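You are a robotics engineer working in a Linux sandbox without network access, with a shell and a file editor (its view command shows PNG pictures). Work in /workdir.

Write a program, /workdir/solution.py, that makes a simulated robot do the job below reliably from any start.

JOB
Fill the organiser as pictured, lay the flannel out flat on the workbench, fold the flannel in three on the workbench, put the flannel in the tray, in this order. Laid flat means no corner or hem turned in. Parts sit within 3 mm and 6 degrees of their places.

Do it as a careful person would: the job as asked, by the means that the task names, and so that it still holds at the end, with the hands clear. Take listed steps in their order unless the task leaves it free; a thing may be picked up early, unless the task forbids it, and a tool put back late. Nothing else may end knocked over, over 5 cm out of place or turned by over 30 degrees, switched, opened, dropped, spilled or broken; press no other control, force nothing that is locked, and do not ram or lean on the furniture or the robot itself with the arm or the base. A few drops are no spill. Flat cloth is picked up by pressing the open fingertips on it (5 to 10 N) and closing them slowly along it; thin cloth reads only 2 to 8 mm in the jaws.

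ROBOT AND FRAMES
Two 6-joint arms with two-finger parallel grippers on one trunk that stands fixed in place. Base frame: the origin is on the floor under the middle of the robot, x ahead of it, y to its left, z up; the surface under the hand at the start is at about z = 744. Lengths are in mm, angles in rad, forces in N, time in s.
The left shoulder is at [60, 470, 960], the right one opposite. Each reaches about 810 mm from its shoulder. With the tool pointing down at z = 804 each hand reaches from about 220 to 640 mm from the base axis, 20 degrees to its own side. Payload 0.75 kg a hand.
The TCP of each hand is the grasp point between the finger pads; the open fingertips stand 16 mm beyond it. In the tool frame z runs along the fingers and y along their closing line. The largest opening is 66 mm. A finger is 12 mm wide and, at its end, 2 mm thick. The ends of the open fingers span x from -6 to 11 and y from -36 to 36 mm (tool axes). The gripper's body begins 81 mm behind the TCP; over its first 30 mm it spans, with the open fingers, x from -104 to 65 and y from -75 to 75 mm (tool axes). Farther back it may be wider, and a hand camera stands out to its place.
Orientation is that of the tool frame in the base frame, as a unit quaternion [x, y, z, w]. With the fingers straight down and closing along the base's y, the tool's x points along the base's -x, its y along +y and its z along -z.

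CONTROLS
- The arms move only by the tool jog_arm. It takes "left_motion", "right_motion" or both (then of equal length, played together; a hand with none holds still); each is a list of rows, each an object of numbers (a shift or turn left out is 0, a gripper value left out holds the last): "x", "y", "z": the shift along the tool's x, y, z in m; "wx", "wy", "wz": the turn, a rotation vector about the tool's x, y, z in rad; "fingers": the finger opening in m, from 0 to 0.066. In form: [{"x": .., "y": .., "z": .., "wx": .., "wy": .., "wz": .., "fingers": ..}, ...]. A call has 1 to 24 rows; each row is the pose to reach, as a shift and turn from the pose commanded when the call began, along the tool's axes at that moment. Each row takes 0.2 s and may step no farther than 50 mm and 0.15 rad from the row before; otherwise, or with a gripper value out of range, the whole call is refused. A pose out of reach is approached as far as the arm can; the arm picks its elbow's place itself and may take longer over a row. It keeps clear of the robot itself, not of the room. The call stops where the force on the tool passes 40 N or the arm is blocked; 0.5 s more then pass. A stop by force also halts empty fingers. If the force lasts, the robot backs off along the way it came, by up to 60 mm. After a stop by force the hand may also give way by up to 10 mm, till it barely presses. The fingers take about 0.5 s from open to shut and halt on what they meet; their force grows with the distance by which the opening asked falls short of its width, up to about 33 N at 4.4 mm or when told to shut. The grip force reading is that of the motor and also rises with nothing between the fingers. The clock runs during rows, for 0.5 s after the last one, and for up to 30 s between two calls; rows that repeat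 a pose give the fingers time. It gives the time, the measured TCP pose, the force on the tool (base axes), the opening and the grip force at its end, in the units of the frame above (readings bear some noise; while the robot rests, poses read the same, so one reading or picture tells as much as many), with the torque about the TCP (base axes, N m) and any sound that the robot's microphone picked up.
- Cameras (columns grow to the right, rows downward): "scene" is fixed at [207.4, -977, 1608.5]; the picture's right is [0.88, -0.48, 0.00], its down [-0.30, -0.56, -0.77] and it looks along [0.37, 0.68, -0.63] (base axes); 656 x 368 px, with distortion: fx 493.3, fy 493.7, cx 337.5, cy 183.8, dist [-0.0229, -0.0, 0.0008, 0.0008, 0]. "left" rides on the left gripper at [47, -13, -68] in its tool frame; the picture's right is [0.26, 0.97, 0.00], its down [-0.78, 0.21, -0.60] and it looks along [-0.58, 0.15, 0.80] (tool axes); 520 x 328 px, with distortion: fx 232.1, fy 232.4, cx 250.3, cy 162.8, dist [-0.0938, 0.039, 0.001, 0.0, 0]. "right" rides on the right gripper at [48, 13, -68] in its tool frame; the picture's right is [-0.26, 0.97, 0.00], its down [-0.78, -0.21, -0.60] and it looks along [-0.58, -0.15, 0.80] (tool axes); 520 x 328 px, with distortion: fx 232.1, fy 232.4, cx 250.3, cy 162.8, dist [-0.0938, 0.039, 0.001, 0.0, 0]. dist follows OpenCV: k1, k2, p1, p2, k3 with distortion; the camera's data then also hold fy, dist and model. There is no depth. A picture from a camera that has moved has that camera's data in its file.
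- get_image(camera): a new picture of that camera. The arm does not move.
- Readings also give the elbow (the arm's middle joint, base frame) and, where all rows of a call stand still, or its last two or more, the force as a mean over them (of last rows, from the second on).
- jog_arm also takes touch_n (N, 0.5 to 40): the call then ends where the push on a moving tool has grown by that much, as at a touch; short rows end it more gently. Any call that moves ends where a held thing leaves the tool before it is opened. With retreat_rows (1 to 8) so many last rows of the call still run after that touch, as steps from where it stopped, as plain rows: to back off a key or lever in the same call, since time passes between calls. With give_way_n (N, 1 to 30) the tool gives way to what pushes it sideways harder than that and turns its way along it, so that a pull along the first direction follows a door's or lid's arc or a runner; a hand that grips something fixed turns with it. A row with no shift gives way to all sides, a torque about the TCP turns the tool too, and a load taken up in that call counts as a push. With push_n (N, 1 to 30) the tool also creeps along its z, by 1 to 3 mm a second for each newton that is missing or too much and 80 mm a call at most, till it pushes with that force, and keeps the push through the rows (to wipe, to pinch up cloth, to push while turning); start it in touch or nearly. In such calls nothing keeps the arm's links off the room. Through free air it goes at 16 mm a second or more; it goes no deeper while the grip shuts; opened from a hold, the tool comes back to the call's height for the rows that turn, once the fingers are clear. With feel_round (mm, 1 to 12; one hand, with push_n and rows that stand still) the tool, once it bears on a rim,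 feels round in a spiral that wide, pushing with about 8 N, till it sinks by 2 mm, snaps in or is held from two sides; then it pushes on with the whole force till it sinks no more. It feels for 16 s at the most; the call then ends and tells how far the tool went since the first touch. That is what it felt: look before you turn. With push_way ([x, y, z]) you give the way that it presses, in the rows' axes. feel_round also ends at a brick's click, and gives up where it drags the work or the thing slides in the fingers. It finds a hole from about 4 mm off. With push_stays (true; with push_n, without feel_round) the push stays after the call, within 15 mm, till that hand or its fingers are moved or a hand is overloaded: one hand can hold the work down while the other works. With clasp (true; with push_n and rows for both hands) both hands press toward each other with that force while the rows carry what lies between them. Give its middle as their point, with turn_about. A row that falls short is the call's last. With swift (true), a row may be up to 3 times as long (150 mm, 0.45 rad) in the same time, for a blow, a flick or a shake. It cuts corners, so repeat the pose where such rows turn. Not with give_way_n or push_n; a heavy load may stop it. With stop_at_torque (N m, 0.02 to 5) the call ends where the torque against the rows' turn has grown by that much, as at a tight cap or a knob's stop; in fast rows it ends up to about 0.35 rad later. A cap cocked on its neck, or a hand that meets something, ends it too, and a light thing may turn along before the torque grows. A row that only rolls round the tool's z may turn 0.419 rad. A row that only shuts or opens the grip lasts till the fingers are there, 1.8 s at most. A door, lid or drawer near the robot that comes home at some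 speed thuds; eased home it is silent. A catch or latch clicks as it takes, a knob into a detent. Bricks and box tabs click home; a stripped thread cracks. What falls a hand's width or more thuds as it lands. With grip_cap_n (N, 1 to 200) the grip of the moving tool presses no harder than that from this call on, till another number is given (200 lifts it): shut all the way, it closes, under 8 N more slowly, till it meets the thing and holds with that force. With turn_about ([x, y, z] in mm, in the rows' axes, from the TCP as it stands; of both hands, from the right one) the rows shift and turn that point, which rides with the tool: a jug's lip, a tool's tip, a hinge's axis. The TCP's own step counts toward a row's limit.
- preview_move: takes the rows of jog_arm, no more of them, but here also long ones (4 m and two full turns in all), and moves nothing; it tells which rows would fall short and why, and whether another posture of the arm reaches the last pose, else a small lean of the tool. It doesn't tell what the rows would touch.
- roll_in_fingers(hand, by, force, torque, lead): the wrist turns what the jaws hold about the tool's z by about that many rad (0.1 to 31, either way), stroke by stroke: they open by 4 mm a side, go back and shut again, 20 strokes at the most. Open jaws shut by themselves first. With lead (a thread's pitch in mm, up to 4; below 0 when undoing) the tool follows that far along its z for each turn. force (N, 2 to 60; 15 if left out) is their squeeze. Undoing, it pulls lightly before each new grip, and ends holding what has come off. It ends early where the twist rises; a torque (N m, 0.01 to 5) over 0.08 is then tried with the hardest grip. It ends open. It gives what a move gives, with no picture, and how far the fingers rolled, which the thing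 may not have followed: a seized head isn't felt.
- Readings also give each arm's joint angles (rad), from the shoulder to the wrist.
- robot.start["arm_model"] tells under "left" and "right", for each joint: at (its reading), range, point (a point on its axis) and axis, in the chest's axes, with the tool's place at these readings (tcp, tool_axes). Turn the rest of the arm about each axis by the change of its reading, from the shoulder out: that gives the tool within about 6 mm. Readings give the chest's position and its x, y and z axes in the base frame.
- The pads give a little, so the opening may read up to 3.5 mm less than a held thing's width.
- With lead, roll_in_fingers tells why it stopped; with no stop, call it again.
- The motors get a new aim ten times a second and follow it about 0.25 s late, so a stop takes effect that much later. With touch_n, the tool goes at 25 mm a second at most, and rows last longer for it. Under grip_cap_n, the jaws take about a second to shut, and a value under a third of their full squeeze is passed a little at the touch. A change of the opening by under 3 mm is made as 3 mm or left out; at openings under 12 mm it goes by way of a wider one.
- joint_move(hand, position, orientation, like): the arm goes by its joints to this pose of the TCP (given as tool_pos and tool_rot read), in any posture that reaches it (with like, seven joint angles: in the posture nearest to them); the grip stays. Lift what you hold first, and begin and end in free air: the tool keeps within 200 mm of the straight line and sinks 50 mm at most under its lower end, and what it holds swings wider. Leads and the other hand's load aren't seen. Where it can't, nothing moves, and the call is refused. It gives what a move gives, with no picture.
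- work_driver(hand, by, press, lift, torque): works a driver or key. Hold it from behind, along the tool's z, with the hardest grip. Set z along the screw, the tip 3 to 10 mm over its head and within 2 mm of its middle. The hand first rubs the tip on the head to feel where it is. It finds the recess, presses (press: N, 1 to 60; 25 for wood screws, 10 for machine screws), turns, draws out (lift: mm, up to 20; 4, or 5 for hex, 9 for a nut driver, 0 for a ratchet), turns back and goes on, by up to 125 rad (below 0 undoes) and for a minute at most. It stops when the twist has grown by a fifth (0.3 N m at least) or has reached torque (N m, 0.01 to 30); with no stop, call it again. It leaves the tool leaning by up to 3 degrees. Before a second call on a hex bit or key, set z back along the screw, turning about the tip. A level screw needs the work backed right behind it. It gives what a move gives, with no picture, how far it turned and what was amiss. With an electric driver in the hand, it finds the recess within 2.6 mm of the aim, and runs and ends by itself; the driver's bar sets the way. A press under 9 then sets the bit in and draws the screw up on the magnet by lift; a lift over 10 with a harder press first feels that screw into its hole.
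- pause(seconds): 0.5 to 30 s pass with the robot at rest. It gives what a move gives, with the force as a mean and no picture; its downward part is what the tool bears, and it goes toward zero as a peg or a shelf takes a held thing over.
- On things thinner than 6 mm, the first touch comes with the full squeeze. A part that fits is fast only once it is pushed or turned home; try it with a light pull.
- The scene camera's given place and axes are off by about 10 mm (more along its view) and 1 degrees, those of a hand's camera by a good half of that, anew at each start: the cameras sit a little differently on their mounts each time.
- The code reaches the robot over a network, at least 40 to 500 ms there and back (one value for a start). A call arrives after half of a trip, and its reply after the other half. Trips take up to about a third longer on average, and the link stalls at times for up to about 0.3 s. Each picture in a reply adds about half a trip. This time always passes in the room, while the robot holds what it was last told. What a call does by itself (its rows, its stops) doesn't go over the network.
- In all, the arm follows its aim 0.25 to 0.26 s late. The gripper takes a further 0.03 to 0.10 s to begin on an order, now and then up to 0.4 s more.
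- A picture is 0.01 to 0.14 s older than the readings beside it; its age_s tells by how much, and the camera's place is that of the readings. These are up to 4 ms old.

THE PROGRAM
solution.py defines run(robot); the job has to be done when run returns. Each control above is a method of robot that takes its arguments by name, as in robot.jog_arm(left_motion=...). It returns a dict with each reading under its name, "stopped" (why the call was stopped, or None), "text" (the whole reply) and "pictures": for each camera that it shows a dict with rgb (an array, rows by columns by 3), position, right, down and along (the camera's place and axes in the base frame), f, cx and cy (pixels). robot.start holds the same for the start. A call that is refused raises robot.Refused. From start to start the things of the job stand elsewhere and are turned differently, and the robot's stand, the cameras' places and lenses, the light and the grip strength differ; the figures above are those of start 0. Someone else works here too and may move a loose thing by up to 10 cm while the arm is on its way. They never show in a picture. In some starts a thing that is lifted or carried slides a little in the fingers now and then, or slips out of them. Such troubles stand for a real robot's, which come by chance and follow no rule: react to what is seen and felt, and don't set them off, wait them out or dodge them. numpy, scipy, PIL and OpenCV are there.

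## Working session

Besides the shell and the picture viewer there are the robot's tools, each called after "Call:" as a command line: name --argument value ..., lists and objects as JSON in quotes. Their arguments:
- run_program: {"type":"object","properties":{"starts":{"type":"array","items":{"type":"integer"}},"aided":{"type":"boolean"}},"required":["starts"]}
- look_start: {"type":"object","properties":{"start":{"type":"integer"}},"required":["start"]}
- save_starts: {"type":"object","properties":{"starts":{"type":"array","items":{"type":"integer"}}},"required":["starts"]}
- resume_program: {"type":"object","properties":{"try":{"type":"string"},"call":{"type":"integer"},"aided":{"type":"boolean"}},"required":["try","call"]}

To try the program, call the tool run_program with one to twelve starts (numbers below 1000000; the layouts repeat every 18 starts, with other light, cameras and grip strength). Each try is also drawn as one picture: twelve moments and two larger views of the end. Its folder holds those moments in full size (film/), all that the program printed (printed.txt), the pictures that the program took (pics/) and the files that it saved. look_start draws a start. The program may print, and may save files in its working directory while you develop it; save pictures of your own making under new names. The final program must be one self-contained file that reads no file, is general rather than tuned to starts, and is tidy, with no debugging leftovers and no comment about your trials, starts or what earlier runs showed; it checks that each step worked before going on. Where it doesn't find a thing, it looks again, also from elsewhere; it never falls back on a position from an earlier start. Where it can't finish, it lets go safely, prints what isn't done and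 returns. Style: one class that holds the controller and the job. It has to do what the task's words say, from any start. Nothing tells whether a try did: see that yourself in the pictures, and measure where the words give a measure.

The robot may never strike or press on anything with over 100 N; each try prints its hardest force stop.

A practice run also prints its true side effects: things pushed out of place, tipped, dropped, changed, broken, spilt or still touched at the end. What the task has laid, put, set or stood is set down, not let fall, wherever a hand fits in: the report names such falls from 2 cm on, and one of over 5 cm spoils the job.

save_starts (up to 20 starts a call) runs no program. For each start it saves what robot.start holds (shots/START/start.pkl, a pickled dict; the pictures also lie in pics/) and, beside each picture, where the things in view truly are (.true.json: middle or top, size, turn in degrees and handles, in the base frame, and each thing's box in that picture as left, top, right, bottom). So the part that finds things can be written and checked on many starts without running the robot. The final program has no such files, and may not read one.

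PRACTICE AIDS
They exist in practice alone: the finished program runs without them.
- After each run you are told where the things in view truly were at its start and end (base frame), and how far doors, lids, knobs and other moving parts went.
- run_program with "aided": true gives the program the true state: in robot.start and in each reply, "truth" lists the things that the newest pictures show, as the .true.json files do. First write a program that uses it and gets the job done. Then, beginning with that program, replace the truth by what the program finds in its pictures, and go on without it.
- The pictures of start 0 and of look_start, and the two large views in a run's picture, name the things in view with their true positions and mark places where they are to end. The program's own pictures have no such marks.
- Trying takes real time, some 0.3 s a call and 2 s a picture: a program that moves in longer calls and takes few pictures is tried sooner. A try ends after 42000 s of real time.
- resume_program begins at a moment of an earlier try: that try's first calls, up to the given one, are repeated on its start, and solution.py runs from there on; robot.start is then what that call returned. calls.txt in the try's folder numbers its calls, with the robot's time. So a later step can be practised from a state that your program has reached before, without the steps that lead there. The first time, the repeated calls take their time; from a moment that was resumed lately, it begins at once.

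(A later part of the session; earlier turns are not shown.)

```bash
cd /workdir && cat src/30_* src/40_* src/45_*
```

```text
    # ------------------------------------------------------------------ pictures

    BENCH_TINT = np.array([6.0, -14.0])
    BENCH_LEVEL = 180.0
    BORDER = 14

    @staticmethod
    def tint(rgb):
        """Red and blue against green, in per cent on a log scale."""
        logs = np.log(np.maximum(rgb, 0) + 6)
        return 100 * (logs[..., ::2] - logs[..., 1:2])

    def look(self, hand):
        return self.develop(hand, self.robot.get_image(camera=hand)["pictures"][hand])

    def develop(self, hand, picture):
        """Straighten a hand's picture and balance its colours on the bench top."""
        arm = self.arms[hand]
        raw = np.asarray(picture["rgb"], np.float32)
        lens = np.array([[picture["f"], 0, picture["cx"]], [0, picture.get("fy", picture["f"]), picture["cy"]],
                         [0, 0, 1]])
        matrix = lens + [[0, 0, self.BORDER], [0, 0, self.BORDER], [0, 0, 0]]
        size = (raw.shape[1] + 2 * self.BORDER, raw.shape[0] + 2 * self.BORDER)
        maps = cv2.initUndistortRectifyMap(lens, np.array(picture.get("dist", [0] * 5), float), None, matrix,
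                                           size, cv2.CV_32FC1)
        rgb = cv2.remap(raw, *maps, cv2.INTER_CUBIC, borderMode=cv2.BORDER_REPLICATE).clip(0, 255)
        framed = cv2.remap(np.ones(raw.shape[:2], np.float32), *maps, cv2.INTER_LINEAR) > 0.99
        rgb = cv2.GaussianBlur(rgb * self.balance(arm, raw), (0, 0), 0.6)
        tint = self.tint(cv2.GaussianBlur(rgb, (0, 0), 0.6))
        view = SimpleNamespace(hand=hand, q=arm.q, opening=arm.opening, matrix=matrix, rgb=rgb, grey=rgb.mean(2),
                               red=tint[..., 0].copy(), blue=tint[..., 1].copy(), framed=framed, hues={})
        self.locate_view(view)
        return view

    def balance(self, arm, raw):
        """Gains that give the bench top, the commonest bright surface, its standard colour."""
        patches = cv2.resize(raw, None, fx=0.125, fy=0.125, interpolation=cv2.INTER_AREA).reshape(-1, 3)
        tints, green = self.tint(patches), patches[:, 1]
        bright = green > 0.75 * np.percentile(green, 95)
        if len(arm.tints) < 4000:
            plausible = (np.abs(tints - self.BENCH_TINT).max(1) < 14) & (patches.max(1) < 246)
            arm.tints = np.r_[arm.tints, tints[bright & plausible], [self.BENCH_TINT]]
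            close = norm(arm.tints[::8, None] - arm.tints, axis=-1) < 1.5
            arm.cast = np.median(arm.tints[close[close.sum(1).argmax()]], axis=0) - self.BENCH_TINT
        bench = bright & (norm(tints - arm.cast - self.BENCH_TINT, axis=1) < 4)
        if bench.sum() > 60:
            arm.level = np.median(green[bench])
        return (np.exp(-np.insert(arm.cast, 1, 0) / 100) * self.BENCH_LEVEL / arm.level).astype(np.float32)

    def locate_view(self, view):
        """Work out where a picture was taken from, and which of its pixels the fingers leave clear."""
        view.camera = self.tool(view.hand, view.q) @ self.mount(view.hand)
        hidden = (~view.framed).astype(np.uint8)
        blade = [(-2, 0, 17), (8, 0, 17), (8, 2.5, 17), (-27, 7, -54), (22, 7, -54), (22, 33, -54), (-27, 33, -54)]
        root = [(17, 20, -24), (18, 32, -28), (21, 43, -42), (23, 45, -56), (-40, 45, -80), (-40, -6, -80),
                (-20, 40, -30), (0, -6, -75)]
        for side, corners in itertools.product((-1, 1), (blade, root)):
            points = (np.array(corners) + [0, view.opening / 2, 0]) * [1, side, 1]
            pixels = self.project(view, points, self.mount(view.hand))
            cv2.fillConvexPoly(hidden, cv2.convexHull(np.round(pixels).astype(np.int32)), 1)
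        view.clear = 1 - cv2.dilate(hidden, np.ones((5, 5), np.uint8)).astype(np.float32)

    def project(self, view, points, camera=None):
        camera = view.camera if camera is None else camera
        seen = (points - camera[:3, 3]) @ camera[:3, :3]
        return seen[..., :2] / np.maximum(seen[..., 2:], 2) * np.diag(view.matrix)[:2] + view.matrix[:2, 2]

    def rays(self, view, pixels):
        pixels = np.asarray(pixels, float)
        flat = np.concatenate([pixels, np.ones(pixels.shape[:-1] + (1,))], -1)
        return self.unit(flat @ (view.camera[:3, :3] @ inv(view.matrix)).T)

    @staticmethod
    def sample(image, pixels):
        """Image values at pixels of any array shape; zero outside of the image."""
        flat = np.clip(pixels, -1e4, 1e4).reshape(-1, 2).astype(np.float32)
        padded = np.resize(flat, (len(flat) // 1024 + 1, 1024, 2))
        values = cv2.remap(image, padded, None, cv2.INTER_LINEAR)
        return values.reshape((-1,) + image.shape[2:])[:len(flat)].reshape(pixels.shape[:-1] + image.shape[2:])

    @classmethod
    def grid(cls, pose, half, step):
        """A raster of points in a pose's x-y plane, indexed by x and then y."""
        x, y = (np.arange(-int(h / step), int(h / step) + 1) * step for h in np.broadcast_to(half, 2))
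        return cls.apply(pose, np.stack(np.meshgrid(x, y, [0.0], indexing="ij"), -1)[:, :, 0])

    def across(self, view, camera, points, along, outward):
        """The pixels of points on edges and the directions in which one crosses these edges outward."""
        pixels = self.project(view, points, camera)
        normals = self.unit((self.project(view, points + 0.1 * along, camera) - pixels)[:, ::-1] * [-1, 1])
        out = self.project(view, points + 0.1 * outward, camera) - pixels
        return pixels, normals * np.sign((normals * out).sum(1))[:, None]

    @staticmethod
    def peaks(strength, offsets):
        """For each row, the offset of its greatest value, and that value (0 if it lies at an end)."""
        best = strength.argmax(1)
        inner, rows = best.clip(1, len(offsets) - 2), np.arange(len(best))
        before, peak, after = (strength[rows, inner + k] for k in (-1, 0, 1))
        share = 0.5 * (before - after) / np.minimum(before - 2 * peak + after, -1e-6)
        return offsets[inner] + share.clip(-1, 1) * (offsets[1] - offsets[0]), np.where(best == inner, peak, 0)

    def fit_edges(self, view, image, clear, camera, edges, reaches, spread=(20, 20, 20, 0.08, 0.08, 0.08)):
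        """Refine a camera pose so that model edges lie where the image rises outward.

        Gives the pose, its information, and the count and the share of clear edge points that fit.
        """
        change, spread = np.zeros(6), np.maximum(spread, 1e-5)

        def moved(x):
            return self.frame(camera[:3, 3]) @ self.twist(x) @ self.frame(rotation=camera[:3, :3])

        def misfit(x):
            gaps = self.project(view, edges[0][use], moved(x)) - targets[use]
            return (gaps * normals[use]).sum(1) / (0.2 * reach)

        for reach in reaches:
            pixels, normals = self.across(view, moved(change), *edges)
            offsets = np.arange(-reach - 1, reach + 1.1, 0.5)
            lines = pixels[:, None] + normals[:, None] * offsets[:, None]
            values, usable = self.sample(image, lines), self.sample(clear, lines) > 0.99
            found, rise = self.peaks((values[:, 2:] - values[:, :-2]) * (usable[:, 2:] & usable[:, :-2]),
                                     offsets[1:-1])
            in_view = usable[:, np.abs(offsets) <= 2].all(1)
            use = in_view & (rise > 3)
            targets = pixels + normals * found[:, None]
            change, information = self.solve(misfit, change, 1.2, spread)
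        count = int((np.abs(misfit(change)) < 1.6).sum())
        return moved(change), information, count, count / max(in_view.sum(), 1)

    def vantage(self, hand, target, distance, yaw, pitch):
        """A free tool pose whose camera sees the target above the gap between the fingers, or None."""
        eye, sight = self.mount(hand)[:3, 3], self.mount(hand)[:3, :3] @ self.unit(np.array([0, -0.2, 1]))
        sideways = self.unit(np.cross(target - self.arms[hand].shoulder[:3, 3], [0, 0, 1]))
        points = self.hand_points(self.WIDE)
        options = itertools.product(range(0, 400, 12), np.arange(-40, 33 + pitch / 2, 4))
        for farther, lean in sorted(options, key=lambda option: option[0] / 2 + abs(option[1])):
            rotation = Rotation.from_rotvec(sideways * np.radians(lean)).as_matrix() @ self.downward(yaw, pitch)
            pose = self.frame(target - rotation @ (eye + sight * (distance + farther)), rotation)
            placed = self.apply(pose, points)
            if (placed[:, 2].min() > self.bench + self.HEADROOM and self.reaches(hand, pose)
                    and self.distances(placed).min() > 25):
                return pose
        return None

    def paint(self, views, colour, points):
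        """From -1 to 1, how much the pictures show a colour at points; 0 where none shows them."""
        total, count = 0.0, 0.01
        for view in views:
            pixels = self.project(view, points)
            total += self.sample(self.hue(view, colour) * view.clear, pixels)
            count += self.sample(view.clear, pixels)
        return total / count
    # ------------------------------------------------------------------ calibration

    # Half length, half width, the heights of foot and top over the bench, and how far the foot is set in.
    LANDMARKS = {"organiser": (63.5, 103.5, 8.0, 34.0, 0.0), "board": (170.0, 120.0, 0.0, 8.0, 0.0),
                 "tray": (150.0, 105.0, 0.0, 18.5, 8.0), "leaflet": (96.5, 210.0, 0.0, 265.0, 0.0)}
    # The holes in the leaflet's order: x and y on the organiser's top, and the half width.
    HOLES = {"cleanser": (30, 66, 19.55), "toner": (30, 0, 17.7), "serum": (30, -66, 14.1),
             "clay pot": (-30, 66, 25.6), "cup": (-30, 0, 23.75), "eye balm": (-30, -66, 17.15)}
    HOLE_DEPTH = 16.0

    def landmark(self, name, place=None, bench=None):
        """The pose of the middle of a landmark's top."""
        x, y, yaw = self.places[name] if place is None else place
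        top = (self.bench if bench is None else bench) + self.LANDMARKS[name][3]
        return self.frame((x, y, top), self.turn("Z", yaw))

    def finger_edges(self, opening):
        rows = []
        for side in (-1, 1):
            half = 0.507 * opening
            rows += [(x, side * half, 16.7, 1, 0, 0, 0, -side, 0) for x in np.linspace(-0.5, 6.5, 8)]
            rows += [(-1.95 - 0.355 * d, side * (half - 0.05 + 0.0977 * d), 16.7 - d, -0.355, side * 0.0977, -1,
                      0, -side, 0) for d in np.linspace(3, 50, 16)]
            rows += [(7.92 + 0.203 * d, side * (half + 2.1 + 0.431 * d), 16.7 - d, 0.203, side * 0.431, -1,
                      1, 0, 0) for d in np.linspace(3, 42, 16)]
        return np.split(np.array(rows), 3, axis=1)

    def hole_edges(self, names, step=10):
        angles = np.radians(np.arange(step / 2, 360, step))
        outward = np.c_[np.cos(angles), np.sin(angles), 0 * angles]
        points, normals = [], []
        for name in names:
            x, y, half = self.HOLES[name]
            rim, out = outward, outward
            if name == "toner":
                rim = outward / np.abs(outward).max(1, keepdims=True)
                rim = rim[np.abs(rim).sum(1) < 1.9]
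                out = np.trunc(rim * 1.001)
            points.append(rim * half + [x, y, 0])
            normals.append(out)
        normals = np.concatenate(normals)
        return np.concatenate(points), np.cross([0, 0, 1], normals), normals

    def outline_edges(self, name, eye):
        """A landmark's outline as seen from a point in its frame: on each side its top or its foot."""
        half_x, half_y, foot, top, inset = self.LANDMARKS[name]
        half = np.array([half_x, half_y, 0])
        rows = []
        for out in np.array([(1, 0, 0), (0, 1, 0), (-1, 0, 0), (0, -1, 0)]):
            along = np.cross([0, 0, 1], out)
            foot_shows = (eye - half * out) @ out * (top - foot) > eye[2] * inset
            drop = foot_shows * ([0, 0, foot - top] - inset * out)
            rows += [np.r_[half * (out + share * along) + drop, along, out] for share in np.linspace(-0.85, 0.85, 28)]
        return np.split(np.array(rows), 3, axis=1)

    def likeness(self, view, name):
        """From -1 to 1, how much each pixel has a landmark's colour."""
        warmth = view.red - view.blue
        if name == "organiser":
            margins = [(warmth - 33) / 6, (-view.blue - 18) / 4]
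        elif name == "board":
            margins = [(6 - warmth) / 6, (20 - view.blue) / 5, (12 - np.abs(view.red + 3)) / 4, (view.grey - 85) / 15,
                       (185 - view.grey) / 10]
        else:
            margins = [np.maximum((8 - warmth) / 6, (70 - view.grey) / 10), (25 - view.blue) / 5,
                       (150 - view.grey) / 15]
        return np.clip(np.min(margins, axis=0), -1, 1)

    def search(self, views, name, guess, span, turns):
        """The best place near a guess for a rectangle of a landmark's colour, and the share of it that is seen."""
        step = 3.0
        half = np.array(self.LANDMARKS[name][:2])
        inner, outer = (tuple(2 * int((h + rim) / step) + 1 for h in half[::-1]) for rim in (0, 18))
        images = [self.likeness(view, name) * view.clear for view in views]
        best = (-np.inf, None, 0)
        for yaw in turns:
            pose = guess @ self.frame(rotation=self.turn("Z", yaw))
            points = self.grid(pose, half + span + 18, step)
            votes = np.clip(sum(self.sample(image, self.project(view, points))
                                for view, image in zip(views, images)), -1, 1)
            inside, around = (cv2.boxFilter(votes, -1, size, normalize=False, borderType=cv2.BORDER_CONSTANT)
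                              for size in (inner, outer))
            score = np.where(norm(points - guess[:3, 3], axis=-1) < span, inside - 2 * (around - inside), -np.inf)
            at = np.unravel_index(score.argmax(), score.shape)
            if score[at] > best[0]:
                best = (score[at], self.frame(points[at], pose[:3, :3]), inside[at] / np.prod(inner))
        return best[1:]

    def sight_fingers(self, view):
        """Measure where the camera sits on its hand, from the outlines of the fingers."""
        edges, mount = self.finger_edges(view.opening), self.arms[view.hand].mount
        normals = self.across(view, mount, *edges)[1]
        shifts = np.array(list(itertools.product(np.arange(-18, 18.1, 1.5), repeat=3)))
        pixels = self.project(view, edges[0] - shifts[:, None], mount)
        light = np.log(cv2.GaussianBlur(view.grey, (0, 0), 1.5) + 15)
        contrast = self.sample(light, pixels + 3 * normals) - self.sample(light, pixels - 3 * normals)
        guess = self.frame(shifts[contrast.clip(-0.7, 0.7).sum(1).argmax()]) @ mount
        camera, information, count, _ = self.fit_edges(view, view.grey, view.framed.astype(np.float32), guess,
                                                       edges, (6, 4, 2, 2))
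        if count > 50:
            self.note_sighting(view, "fingers", camera, information)

    def sight(self, view, name, span=70, turns=(-8, -4, 0, 4, 8)):
        """Measure a camera's pose relative to a landmark. Gives that pose and its information, or None."""
        pose, share = self.search([view], name, self.landmark(name), span, turns)
        if share < 0.35:
            return None
        camera = inv(pose) @ view.camera
        outside = -cv2.GaussianBlur(self.likeness(view, name), (0, 0), 1.0) * 20
        outline = self.outline_edges(name, camera[:3, 3])
        camera = self.fit_edges(view, outside, view.clear, camera, outline, (12, 8, 5))[0]
        if name == "organiser":
            wood = view.clear * (cv2.dilate(outside, np.ones((3, 3))) < 10)
            holes = self.hole_edges([part for part in self.HOLES if part not in self.seated])
            fit = self.fit_edges(view, view.grey, wood, camera, holes, (6, 4, 3, 2, 2))
        else:
            fit = self.fit_edges(view, view.grey, view.clear, camera, outline, (4, 3, 2, 2))
        camera, information, count, share = fit
        return (camera, information * (1 if name == "organiser" else 0.1)) if count > 55 and share > 0.6 else None

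    def note_sighting(self, view, name, camera, information):
        """Keep a measurement, allowing for the noise of the readings, and calibrate anew."""
        noise = np.diag(np.array([0.35, 0.35, 0.35, 0.002, 0.002, 0.002]) ** 2) * (0.2 if name == "fingers" else 1)
        weight = np.linalg.cholesky(inv(inv(information + 1e-6 * np.eye(6)) + noise)).T
        weight = weight @ np.kron(np.eye(2), camera[:3, :3])
        self.sightings.append(SimpleNamespace(hand=view.hand, q=view.q, name=name, camera=camera, weight=weight))
        self.calibrate()
        self.locate_view(view)

    def calibrate(self):
        """Fit the joint offsets, camera mounts, arm bases, bench height and landmarks to all sightings."""
        names = [name for name in self.places if any(s.name == name for s in self.sightings)]
        spread = np.r_[np.radians([1.2, 1.2, 1.5, 3, 3, 3]), [5] * 3, np.radians([0.5] * 3), [3] * 3,
                       np.radians([0.3] * 2)]
        known = np.concatenate([np.zeros(34), [self.bench]] + [self.places[name] for name in names])

        def unpack(x):
            x = x + known
            return dict(zip(self.HANDS, (x[:17], x[17:34]))), x[34], dict(zip(names, x[35:].reshape(-1, 3)))

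        def misfit(x):
            errors, bench, places = unpack(x)
            rows = []
            for s in self.sightings:
                camera = self.mount(s.hand, errors[s.hand])
                if s.name != "fingers":
                    landmark = self.landmark(s.name, places[s.name], bench)
                    camera = inv(landmark) @ self.tool(s.hand, s.q, errors[s.hand]) @ camera
                rows.append(s.weight @ self.untwist(inv(s.camera) @ camera))
            return np.concatenate(rows)

        start = np.concatenate([self.arms[hand].errors for hand in self.HANDS] + [np.zeros(len(known) - 34)])
        x, _ = self.solve(misfit, start, 3.0, np.r_[spread, spread, [15.0] * (len(known) - 34)])
        errors, self.bench, places = unpack(x)
        self.places.update(places)
        for hand in self.HANDS:
            self.arms[hand].errors = errors[hand]

    def discover(self, view, name):
        """Look for a landmark anywhere round the spot that a picture shows."""
        ray = self.rays(view, view.matrix[:2, 2])
        spot = view.camera[:3, 3] + ray * (self.bench - view.camera[2, 3]) / ray[2]
        pose, share = self.search([view], name, self.landmark(name, (*spot[:2], 0)), 330, range(-90, 90, 6))
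        for flip in (0, 180):
            self.places[name] = self.place_of(pose) + [0, 0, flip]
            sighting = self.sight(view, name, 20)
            if sighting:
                self.note_sighting(view, name, *sighting)
                return True
        del self.places[name]
        return False

    def study(self, view):
        """Use every landmark in a picture for the calibration."""
        for name in ("organiser", "tray"):
            sighting = view and name in self.places and self.sight(view, name)
            if sighting:
                self.note_sighting(view, name, *sighting)

    def visit(self, hand, target, distance, yaw, pitch):
        """Take a picture of a point from a given side; None if the arm cannot get there."""
        pose = self.vantage(hand, np.asarray(target, float), distance, yaw, pitch)
        if pose is None:
            return None
        self.move(hand, pose, speed=230)
        return self.look(hand)

    def find_landmark(self, hand, name):
        """Search the hand's side of the bench for a landmark."""
        for x, y, yaw in [(430, 330, 0), (430, 440, 0), (430, 200, 0), (480, 330, -70), (380, 380, 60), (430, 80, -30)]:
            side = self.SIDE[hand]
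            self.move(hand, self.frame((x, side * y, 1030), self.downward(side * yaw, 22)), speed=230)
            view = self.look(hand)
            self.sight_fingers(view)
            if self.discover(view, name):
                return view
        raise self.Trouble(f"the {name} was not found")

    def find_border(self, views, colour, near, length):
        """The pose of the straight border near a pose at which a colour begins, going along x; None if there is none."""
        step, best, border = 3, 0.2, None
        for yaw in np.arange(-36, 37, 1.5):
            pose = near @ self.frame(rotation=self.turn("Z", yaw))
            points = self.grid(pose, (170, 540), step)
            painted = self.paint(views, colour, points)
            before = -painted if colour == "bench" else self.paint(views, "bench", points)
            begins = np.minimum(np.roll(painted, -2, 0), np.roll(before, 2, 0)).clip(-0.1, 1)[2:-2]
            scores = cv2.GaussianBlur(cv2.blur(begins, (int(length / step), 1), borderType=cv2.BORDER_CONSTANT), (9, 5), 0)
            if scores.max() > best:
                best, border = scores.max(), self.frame(points[2:-2].reshape(-1, 3)[scores.argmax()], pose[:3, :3])
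        return border

    def find_leaflet(self, views):
        """Place the leaflet where its paper meets the bench, if it does anywhere behind the organiser."""
        half_x, half_y = self.LANDMARKS["leaflet"][:2]
        foot = self.find_border(views, "paper", self.landmark("organiser") @ self.frame((150, 0, -31)), 2 * half_y)
        if foot is not None:
            self.places["leaflet"] = self.place_of(foot @ self.frame((half_x, 0, 0)))

    def relocate(self, views, name, span=125, turn=30):
        """Take over a landmark's new place if the pictures show it off its known one. Tells whether they show it."""
        known = self.landmark(name)
        pose, share = self.search(views, name, known, span, range(-turn, turn + 1, 2)) if views else (known, 0)
        if share > 0.3 and norm(self.untwist(inv(known) @ pose) * [1, 1, 0, 0, 0, 80]) > 5:
            self.places[name] = self.place_of(pose)
        return share > 0.3

    def park(self, *hands):
        """Raise the hands and take them to their own sides."""
        routes = {}
        for hand in hands:
            pose = self.tool(hand)
            rest = self.frame((330, self.SIDE[hand] * 450, 1030), self.downward())
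            routes[hand] = [self.raised(pose, max(self.bench + 170 - pose[2, 3], 0)), rest]
        self.travel(routes, speed=230)

    def survey(self):
        """Find the organiser, the board and the tray, and calibrate both arms on them."""
        for hand in self.HANDS:
            self.sight_fingers(self.develop(hand, self.robot.start["pictures"][hand]))
        self.park(*self.HANDS)
        views = [self.find_landmark("left", "organiser")]
        self.find_leaflet(views)
        for side in [(260, 90, 20), (250, 0, 25), (330, 0, -15), (260, -80, 20), (260, -150, 20)]:
            views.append(self.visit("left", self.landmark("organiser")[:3, 3], *side))
            self.study(views[-1])
        self.park("left")
        self.find_landmark("right", "tray")
        for name, side in [("tray", (360, -70, 20)), ("tray", (370, 10, -15)), ("tray", (350, 100, 15)),
                           ("organiser", (480, 50, -30)), ("organiser", (420, 90, -20))]:
            self.study(self.visit("right", self.landmark(name)[:3, 3], *side))
        self.park("right")
        views = [view for view in views if view]
        for view in views:
            self.locate_view(view)
        self.find_leaflet(views)
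        self.places["board"] = np.r_[self.apply(self.landmark("organiser"), (-95, 0, 0))[:2], self.places["organiser"][2]]
        self.relocate(views, "board", 40, 10)
        return views

    # ------------------------------------------------------------------ keeping clear

    def hand_points(self, opening):
        """Points all over the fingers, the rail, the cameras and the wrist, in the tool frame."""
        points = []
        for depth in np.r_[0:40:4, 40:96:8]:
            d = min(depth, 66)
            across = np.linspace(-2 - 0.42 * d, 8 + 0.2 * d + 7 * (depth > 52), 5)
            outward = opening / 2 + np.linspace(0.098 * d, 2.1 + 0.431 * d, 3)
            points += itertools.product(across, np.r_[outward, -outward], [16.7 - depth])
        for box in [((-28, 16), (-75, 75), (-110, -81)), ((30, 65), (-24, 24), (-92, -68)),
                    ((-112, -50), (-23, 23), (-140, -92)), ((-32, 32), (-60, 60), (-215, -135))]:
            points += itertools.product(*(np.linspace(low, high, (high - low) // 18 + 2) for low, high in box))
        return np.array(points)

    @staticmethod
    def outside(*excesses):
        """The distance from a shape, given how far points lie beyond each of its bounds."""
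        excesses = np.array(excesses)
        return norm(np.maximum(excesses, 0), axis=0) + np.minimum(excesses.max(0), 0)

    def part_distance(self, name, pose, points):
        x, y, z = self.apply(inv(pose), points).T
        distances = []
        for colour, rings in self.SHAPES[name].items():
            (low, _), (high, radius) = np.min(rings, axis=0), np.max(rings, axis=0)
            sideways = (np.abs(x), np.abs(y)) if colour == self.SQUARE else (np.hypot(x, y),)
            distances.append(self.outside(low - z, z - high, *(np.array(sideways) - radius)))
        return np.min(distances, axis=0)

    def distances(self, points, ignore=()):
        """How far points are from the bench and from all that is known to stand on it."""
        distances = [points[:, 2] - self.bench + 1e3 * ("bench" in ignore)]
        for name in set(self.places) - set(ignore):
            x, y, z = self.apply(inv(self.landmark(name)), points).T
            half_x, half_y, _, top, _ = self.LANDMARKS[name]
            ahead = (np.abs(x) * top + z * half_x) / np.hypot(top, half_x) if name == "leaflet" else np.abs(x) - half_x
            distances.append(self.outside(ahead, np.abs(y) - half_y, z))
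        distances += [self.part_distance(name, pose, points) for name, pose in self.parts.items() if name not in ignore]
        return np.min(distances, axis=0)

    def clearance(self, pose, opening=WIDE, ignore=()):
        return self.distances(self.apply(pose, self.hand_points(opening)), ignore).min()
```

```bash
cd /workdir && cat dev.py e10.py off.py oc.sh pv.py sub.py e3.py
```

```text
import pickle, copy, time, traceback, base64, zlib
import re
np.set_printoptions(precision=1, suppress=True, linewidth=200)
class Rec:
    """Logs every call with a snapshot of the controller."""
    def __init__(s, robot):
        s.r = robot; s.start = robot.start; s.Refused = robot.Refused; s.log = [dict(robot.start)]; s.job = None; s.marks = {}
    def __getattr__(s, name):
        def call(**kw):
            r = getattr(s.r, name)(**kw); d = dict(r); d['call'] = (name, kw); d['cpu'] = time.process_time(); s.log.append(d)
            if r.get('stopped'): print(f'   [call {len(s.log)-1}] STOPPED', r['stopped'])
            return r
        return call
class Dev(FacialJob):
    def n(s): return len(s.robot.log) - 1
    def say(s, *a): print(f'[{s.n()}]', *a)
    def mark(s, name):
        s.old_truth = s.truth()
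        s.robot.marks[name] = (s.n(), copy.deepcopy({k: v for k, v in s.__dict__.items() if k not in ('robot', 'views', 'keep', 'cloth')})); s.say('MARK', name)
    def truth(s):
        D = dict(s.__dict__.get('old_truth', {}))
        for r in s.robot.log:
            for t in r.get('truth', []): D[t['name']] = t
        return D
    def true_spin(s, name):
        T = s.truth(); return T and s.wrap(T['facial organiser']['yaw'] - T[TN[name]]['yaw'])
    def st(s, t=''):
        if VERBOSE: st(s, t)
        else: s.say(t, *[a.opening for a in s.arms.values()])
    def note_cloth(s):
        c = s.cloth; p, size = s.box(c); f = s.truth().get('flannel'); s.keep.append((s.n(), c.outline, [v.n for v in c.views]))
        s.say('cloth', len(c.views), round(c.share, 2), s.place_of(p), size.round(), *([(s.apply(inv(p) @ tomine(s), f['own_corners'])).round().astype(int).tolist(), f['lies_open'], round(f['top_z'] - s.bench)] if f and 'facial organiser' in s.truth() else []))
    def look(s, hand):
        v = FacialJob.look(s, hand); v.n = s.n(); return v
VERBOSE = False
STATE = None
def run(robot):
    import io, contextlib
    rec = Rec(robot)
    if STATE:
        job = Dev.__new__(Dev); job.robot = rec; job.__dict__.update(pickle.loads(zlib.decompress(base64.b64decode(STATE)))); job.views = []
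    else:
        job = Dev(rec)
    job.keep = []
    with open('out.txt', 'w') as f, contextlib.redirect_stdout(f):
        try: main(job)
        except Exception: print(traceback.format_exc())
    pickle.dump(dict(log=rec.log, marks=rec.marks, keep=job.keep), open('log.pkl', 'wb'))
def st(j, t='', pic=('scene',)):
    for c in pic: j.robot.get_image(camera=c)
    f = j.truth().get('flannel', {})
    j.say(t, *[f"{h[0]} {j.apply(j.tool(h), j.TIP) - [0, 0, j.bench]} o{a.opening} F{a.force}" for h, a in j.arms.items()], str(f.get('own_corners')).replace('.0', ''), f.get('lies_open'), f.get('top_z'))
def tp(j, h, x, y, z, yaw, pitch=None):
    p = np.array([x, y, j.bench + z]); return j.tip_pose(p, yaw, j.least_pitch(h, p, yaw) if pitch is None else pitch)
def corners(j, off=(3, 4)): return np.array(j.truth()['flannel']['own_corners'])[:, :2] + off
def near(j, h, p, yaw, z=3):
    for d in sorted(range(-60, 61, 3), key=abs):
        y = j.wrap(yaw + d + 45 * j.SIDE[h], 180) - 45 * j.SIDE[h]; t = j.least_pitch(h, np.r_[p, j.bench + z], y)
        if t is not None and t > -40: j.say('grasp', h, p, 'yaw', round(y), 'off', d, 'pitch', t); return tp(j, h, *p, z, y, t)
def leaned(j, h, p, R, least=0):
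    p = np.array(p, float) + [0, 0, j.bench]; o = j.unit(np.r_[(p - j.arms[h].shoulder[:3, 3])[:2], 0])
    for a in range(least, 90, 2):
        M = j.frame(p, Rotation.from_rotvec(np.cross(o, [0, 0, 1]) * np.radians(a)).as_matrix() @ R) @ j.frame(-j.TIP)
        if j.joints(h, M)[2] > .7: break
    if not j.reaches(h, M): j.say('limit', h, p, a, j.joints(h, M))
    return M
TN = {'cleanser': 'cleanser bottle', 'toner': 'rose toner flask', 'serum': 'serum dropper bottle', 'clay pot': 'clay mask pot', 'cup': 'mask mixing cup', 'eye balm': 'eye balm pot'}
def tomine(j):
    o = j.truth()['facial organiser']; return j.landmark('organiser') @ inv(j.frame((*o['centre'][:2], o['foot_top_z'][1]), j.turn('Z', o['yaw'] + 90)))

VERBOSE=True
def main(j):
    views=j.survey(); j.mark('surveyed')
    for name in j.HOLES: j.place(name)
    j.park('left'); j.grip({'left':66}); j.mark('filled')
    c=j.see_cloth(j.apply(j.landmark('board'),(40,-290,0)))
    j.plan_lane(views+c.views); j.say('lane',j.place_of(j.lane),'front',j.place_of(j.front)); j.mark('lane')
    j.spread(); j.mark('flat')
    j.fold(-1); j.mark('fold1')
    j.fold(1); j.mark('fold2')
import pickle,sys,time,numpy as np,cv2
from types import SimpleNamespace as NS
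from numpy.linalg import inv,norm
from job import FacialJob
from tab import truth
from mont import mont
np.set_printoptions(precision=1,suppress=True,linewidth=200)
def load(run):
    d=pickle.load(open(f'runs/{run}/log.pkl','rb')); return d if isinstance(d,dict) else dict(log=d)
def newjob(log): return FacialJob(NS(start=log[0]))
def replay(j,log):
    for n,r in enumerate(log):
        if 'time_s' in r: j.read(r)
        for h in j.HANDS:
            if h in r.get('pictures',{}):
                v=j.develop(h,r['pictures'][h]); v.n=n; v.truth={t['name']:t for t in r.get('truth',[])}; yield v
def show(v,pts=(),s=2,cols=((0,255,0),(0,0,255),(255,0,0),(0,255,255),(255,0,255),(255,255,0)),shade=False):
    im=v.rgb[...,::-1].clip(0,255)
    if shade: im=im+(1-v.clear[...,None])*[0,0,60]
    im=cv2.resize(im.clip(0,255).astype(np.uint8),None,fx=s,fy=s,interpolation=cv2.INTER_CUBIC)
    for k,P in enumerate(pts):
        for u,w in np.reshape(P,(-1,2)):
            x,y=int(round((u+.5)*s-.5)),int(round((w+.5)*s-.5))
            if 0<=x<im.shape[1] and 0<=y<im.shape[0]: im[y:y+1+(s>3),x:x+1+(s>3)]=cols[k%len(cols)]
    return im
def runs(): return ['005_start0','005_start7','005_start15']+[f'006_start{s}' for s in (1,2,3,5,6,8,9)]
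def jobat(d,mark):
    j=FacialJob.__new__(FacialJob); import copy; j.__dict__.update(copy.deepcopy(d['marks'][mark][1])); return j
def viewat(j,log,n):
    m=n
    while 'time_s' not in log[m]: m-=1
    j.read(log[m]); h=[c for c in log[n]['pictures'] if c!='scene'][0]; v=j.develop(h,log[n]['pictures'][h]); v.n=n; v.truth={t['name']:t for t in log[n].get('truth',[])}; return v
TN = {'cleanser': 'cleanser bottle', 'toner': 'rose toner flask', 'serum': 'serum dropper bottle', 'clay pot': 'clay mask pot', 'cup': 'mask mixing cup', 'eye balm': 'eye balm pot'}
def crop(j,v,name,pose,half=45,s=3,reach=2):
    pts=[j.hull(v,name,pose,c,j.sunk(name))[1] for c in j.SHAPES[name]]; rows,_=j.trace(v,name,pose,reach)
    im=show(v,[j.project(v,j.apply(pose,rows[:,:3])),rows[:,3:5]],s); c=j.project(v,j.apply(pose,[0,0,j.size(name)[0]/2]))
    return cv2.getRectSubPix(im,(2*half*s,2*half*s),tuple(np.round(c*s)+.5))
for d in runs/$1*; do echo "== $d"; (grep -q 'MARK filled' $d/out.txt && sed -n '/MARK filled/,$p' $d/out.txt || cat $d/out.txt) | sed -E 's/array//g; s/ +/ /g; s/\[ /[/g; s/ \]/]/g; s/\b0\././g; s/, /,/g; s/([0-9]{2})\.[0-9]?([] ])/\1\2/g; s/ F\[[^]]*\]//g; s/^\[[0-9]+\] (drift|hems|MARK|pinched|led) /~\1 /' | grep -Ev "${2:-ZZZ}" | tr '\n' '\r' | sed 's/\r~/; /g' | tr '\r' '\n'; done
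"""pv.py run [cols] [scale] [first] [last] [cams]: montage of the pictures of a run"""
import sys,pickle,cv2,glob
from mont import mont
a=sys.argv; run=sorted(glob.glob('runs/'+a[1]+'*'))[-1]; L=pickle.load(open(run+'/log.pkl','rb')); L=L['log'] if isinstance(L,dict) else L; ims=[];lab=[]
lo=int(a[4]) if len(a)>4 else 1; hi=int(a[5]) if len(a)>5 else 9999
for n,r in enumerate(L):
    for c,p in r.get('pictures',{}).items():
        if lo<=n<=hi and (len(a)<7 or c[0] in a[6]):
            im=p['rgb'][...,::-1]
            if c=='scene': im=cv2.resize(im[50:330,60:504],(520,328),interpolation=cv2.INTER_CUBIC)
            ims.append(im); lab.append(f'{n}{c[0]}')
mont(ims,'tmp/a.png',int(a[2]) if len(a)>2 else 4,float(a[3]) if len(a)>3 else .75,lab); print(len(ims))
"""sub(file, name, text): replace a method (or append it); rep(file, old, new)"""
import re,glob
def path(f): return glob.glob(f'src/{f}*.py')[0]
def sub(f,name,text):
    p=path(f); s=open(p).read(); m=re.search(r'(    @\w+\n)?    def %s\(.*?(?=\n\n    (?:def |@|# |[A-Z_]+ =)|\Z)'%name,s,re.S); text=text.strip('\n')
    if m: s=(s[:m.start()]+text+s[m.end():]) if text else s[:m.start()].rstrip('\n')+s[m.end():]
    else: s=s.rstrip('\n')+'\n\n'+text
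    open(p,'w').write(s.rstrip('\n')+'\n')
def rep(f,old,new):
    p=path(f); s=open(p).read(); assert s.count(old)>=1,(f,old); open(p,'w').write(s.replace(old,new))
def cut(f,a,b,new):
    p=path(f); s=open(p).read(); i=s.index(a); k=s.index(b,i); open(p,'w').write(s[:i]+new+s[k:])
def fold(j,a,b,way,span,low):
    L,R='left','right'; C=corners(j); u=j.unit(C[b]-C[a]); n=-way*np.array([u[1],-u[0]]); br=j.bearing(u)+90
    y0=90+45*way
    P={L:tp(j,L,*(C[a]+9*u+9*n),3,br-y0),R:tp(j,R,*(C[b]-9*u+9*n),3,br+y0)}
    j.pinch(P,50); st(j,'pinched'); m=(C[a]+C[b])/2
    def both(d,z,k,w=97): return {h:leaned(j,h,(*(m+d*n-s*w*u),z),j.downward(br-s*(y0-way*90*k),-24*np.sin(k*np.pi)**.5 if 0<k<1 else 0)) for h,s in j.SIDE.items()}
    def go(*ws,**k): j.travel({h:[both(*w)[h] for w in ws] for h in P},70,**k)
    go((35,35,0,94)); st(j,'lifted')
    go((span*.33,80,.3),(span/2,95,.5),free=False); st(j,'apex')
    go((span*.7,75,.8),(span-25,low,1),free=False); st(j,'down')
    j.follow({h:[both(span-25+7*k,low,1,97+4*k)[h] for k in range(1,9)] for h in P},{h:np.minimum(np.arange(1,9)*12,36) for h in P},free=False); st(j,'swept')
    go((span+30,120,1,130)); 
    j.park(L); j.grip({R:66}); j.visit(R,(440,0,750),380,10,15); st(j,'free')
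def main(j):
    L,R='left','right'; st(j)
    fold(j,2,3,-1,245,14); j.mark('fold1')
    fold(j,1,0,1,262,21); j.mark('fold2')
    carry(j)
def carry(j):
    R='right'; f=j.truth()['flannel']; j.say(f); K=np.array(f['corners'])[:,:2]+[3,4]; K=K[np.argsort(K[:,0])[:2]]; c=K.mean(0)+[14,0]; T=j.places['tray']; ty=T[2]+90; d=np.array([np.cos(np.radians(ty)),np.sin(np.radians(ty))])
    P=tp(j,R,*c,6,90); j.pinch({R:P},66,10); st(j,'pinched',('scene',R))
    j.move(R,tp(j,R,*(c+[25,0]),60,90),speed=60); st(j,'up')
    j.move(R,tp(j,R,*(c+[70,0]),150,90),speed=60); st(j,'up',('scene',R))
    j.move(R,tp(j,R,*(T[:2]+50*d),150,ty+90),speed=80); st(j,'over')
    j.move(R,tp(j,R,*(T[:2]+45*d),110,ty+90),tp(j,R,*(T[:2]-5*d),65,ty+90),speed=50); st(j,'half')
    j.move(R,tp(j,R,*(T[:2]-35*d),20,ty+90),speed=50); st(j,'down'); j.grip({R:66},8); j.move(R,j.raised(j.tool(R),90)); 
    j.visit(R,(*T[:2],750),380,10,15); j.move(R,tp(j,R,350,0,300,0,-20)); st(j,'free')
```

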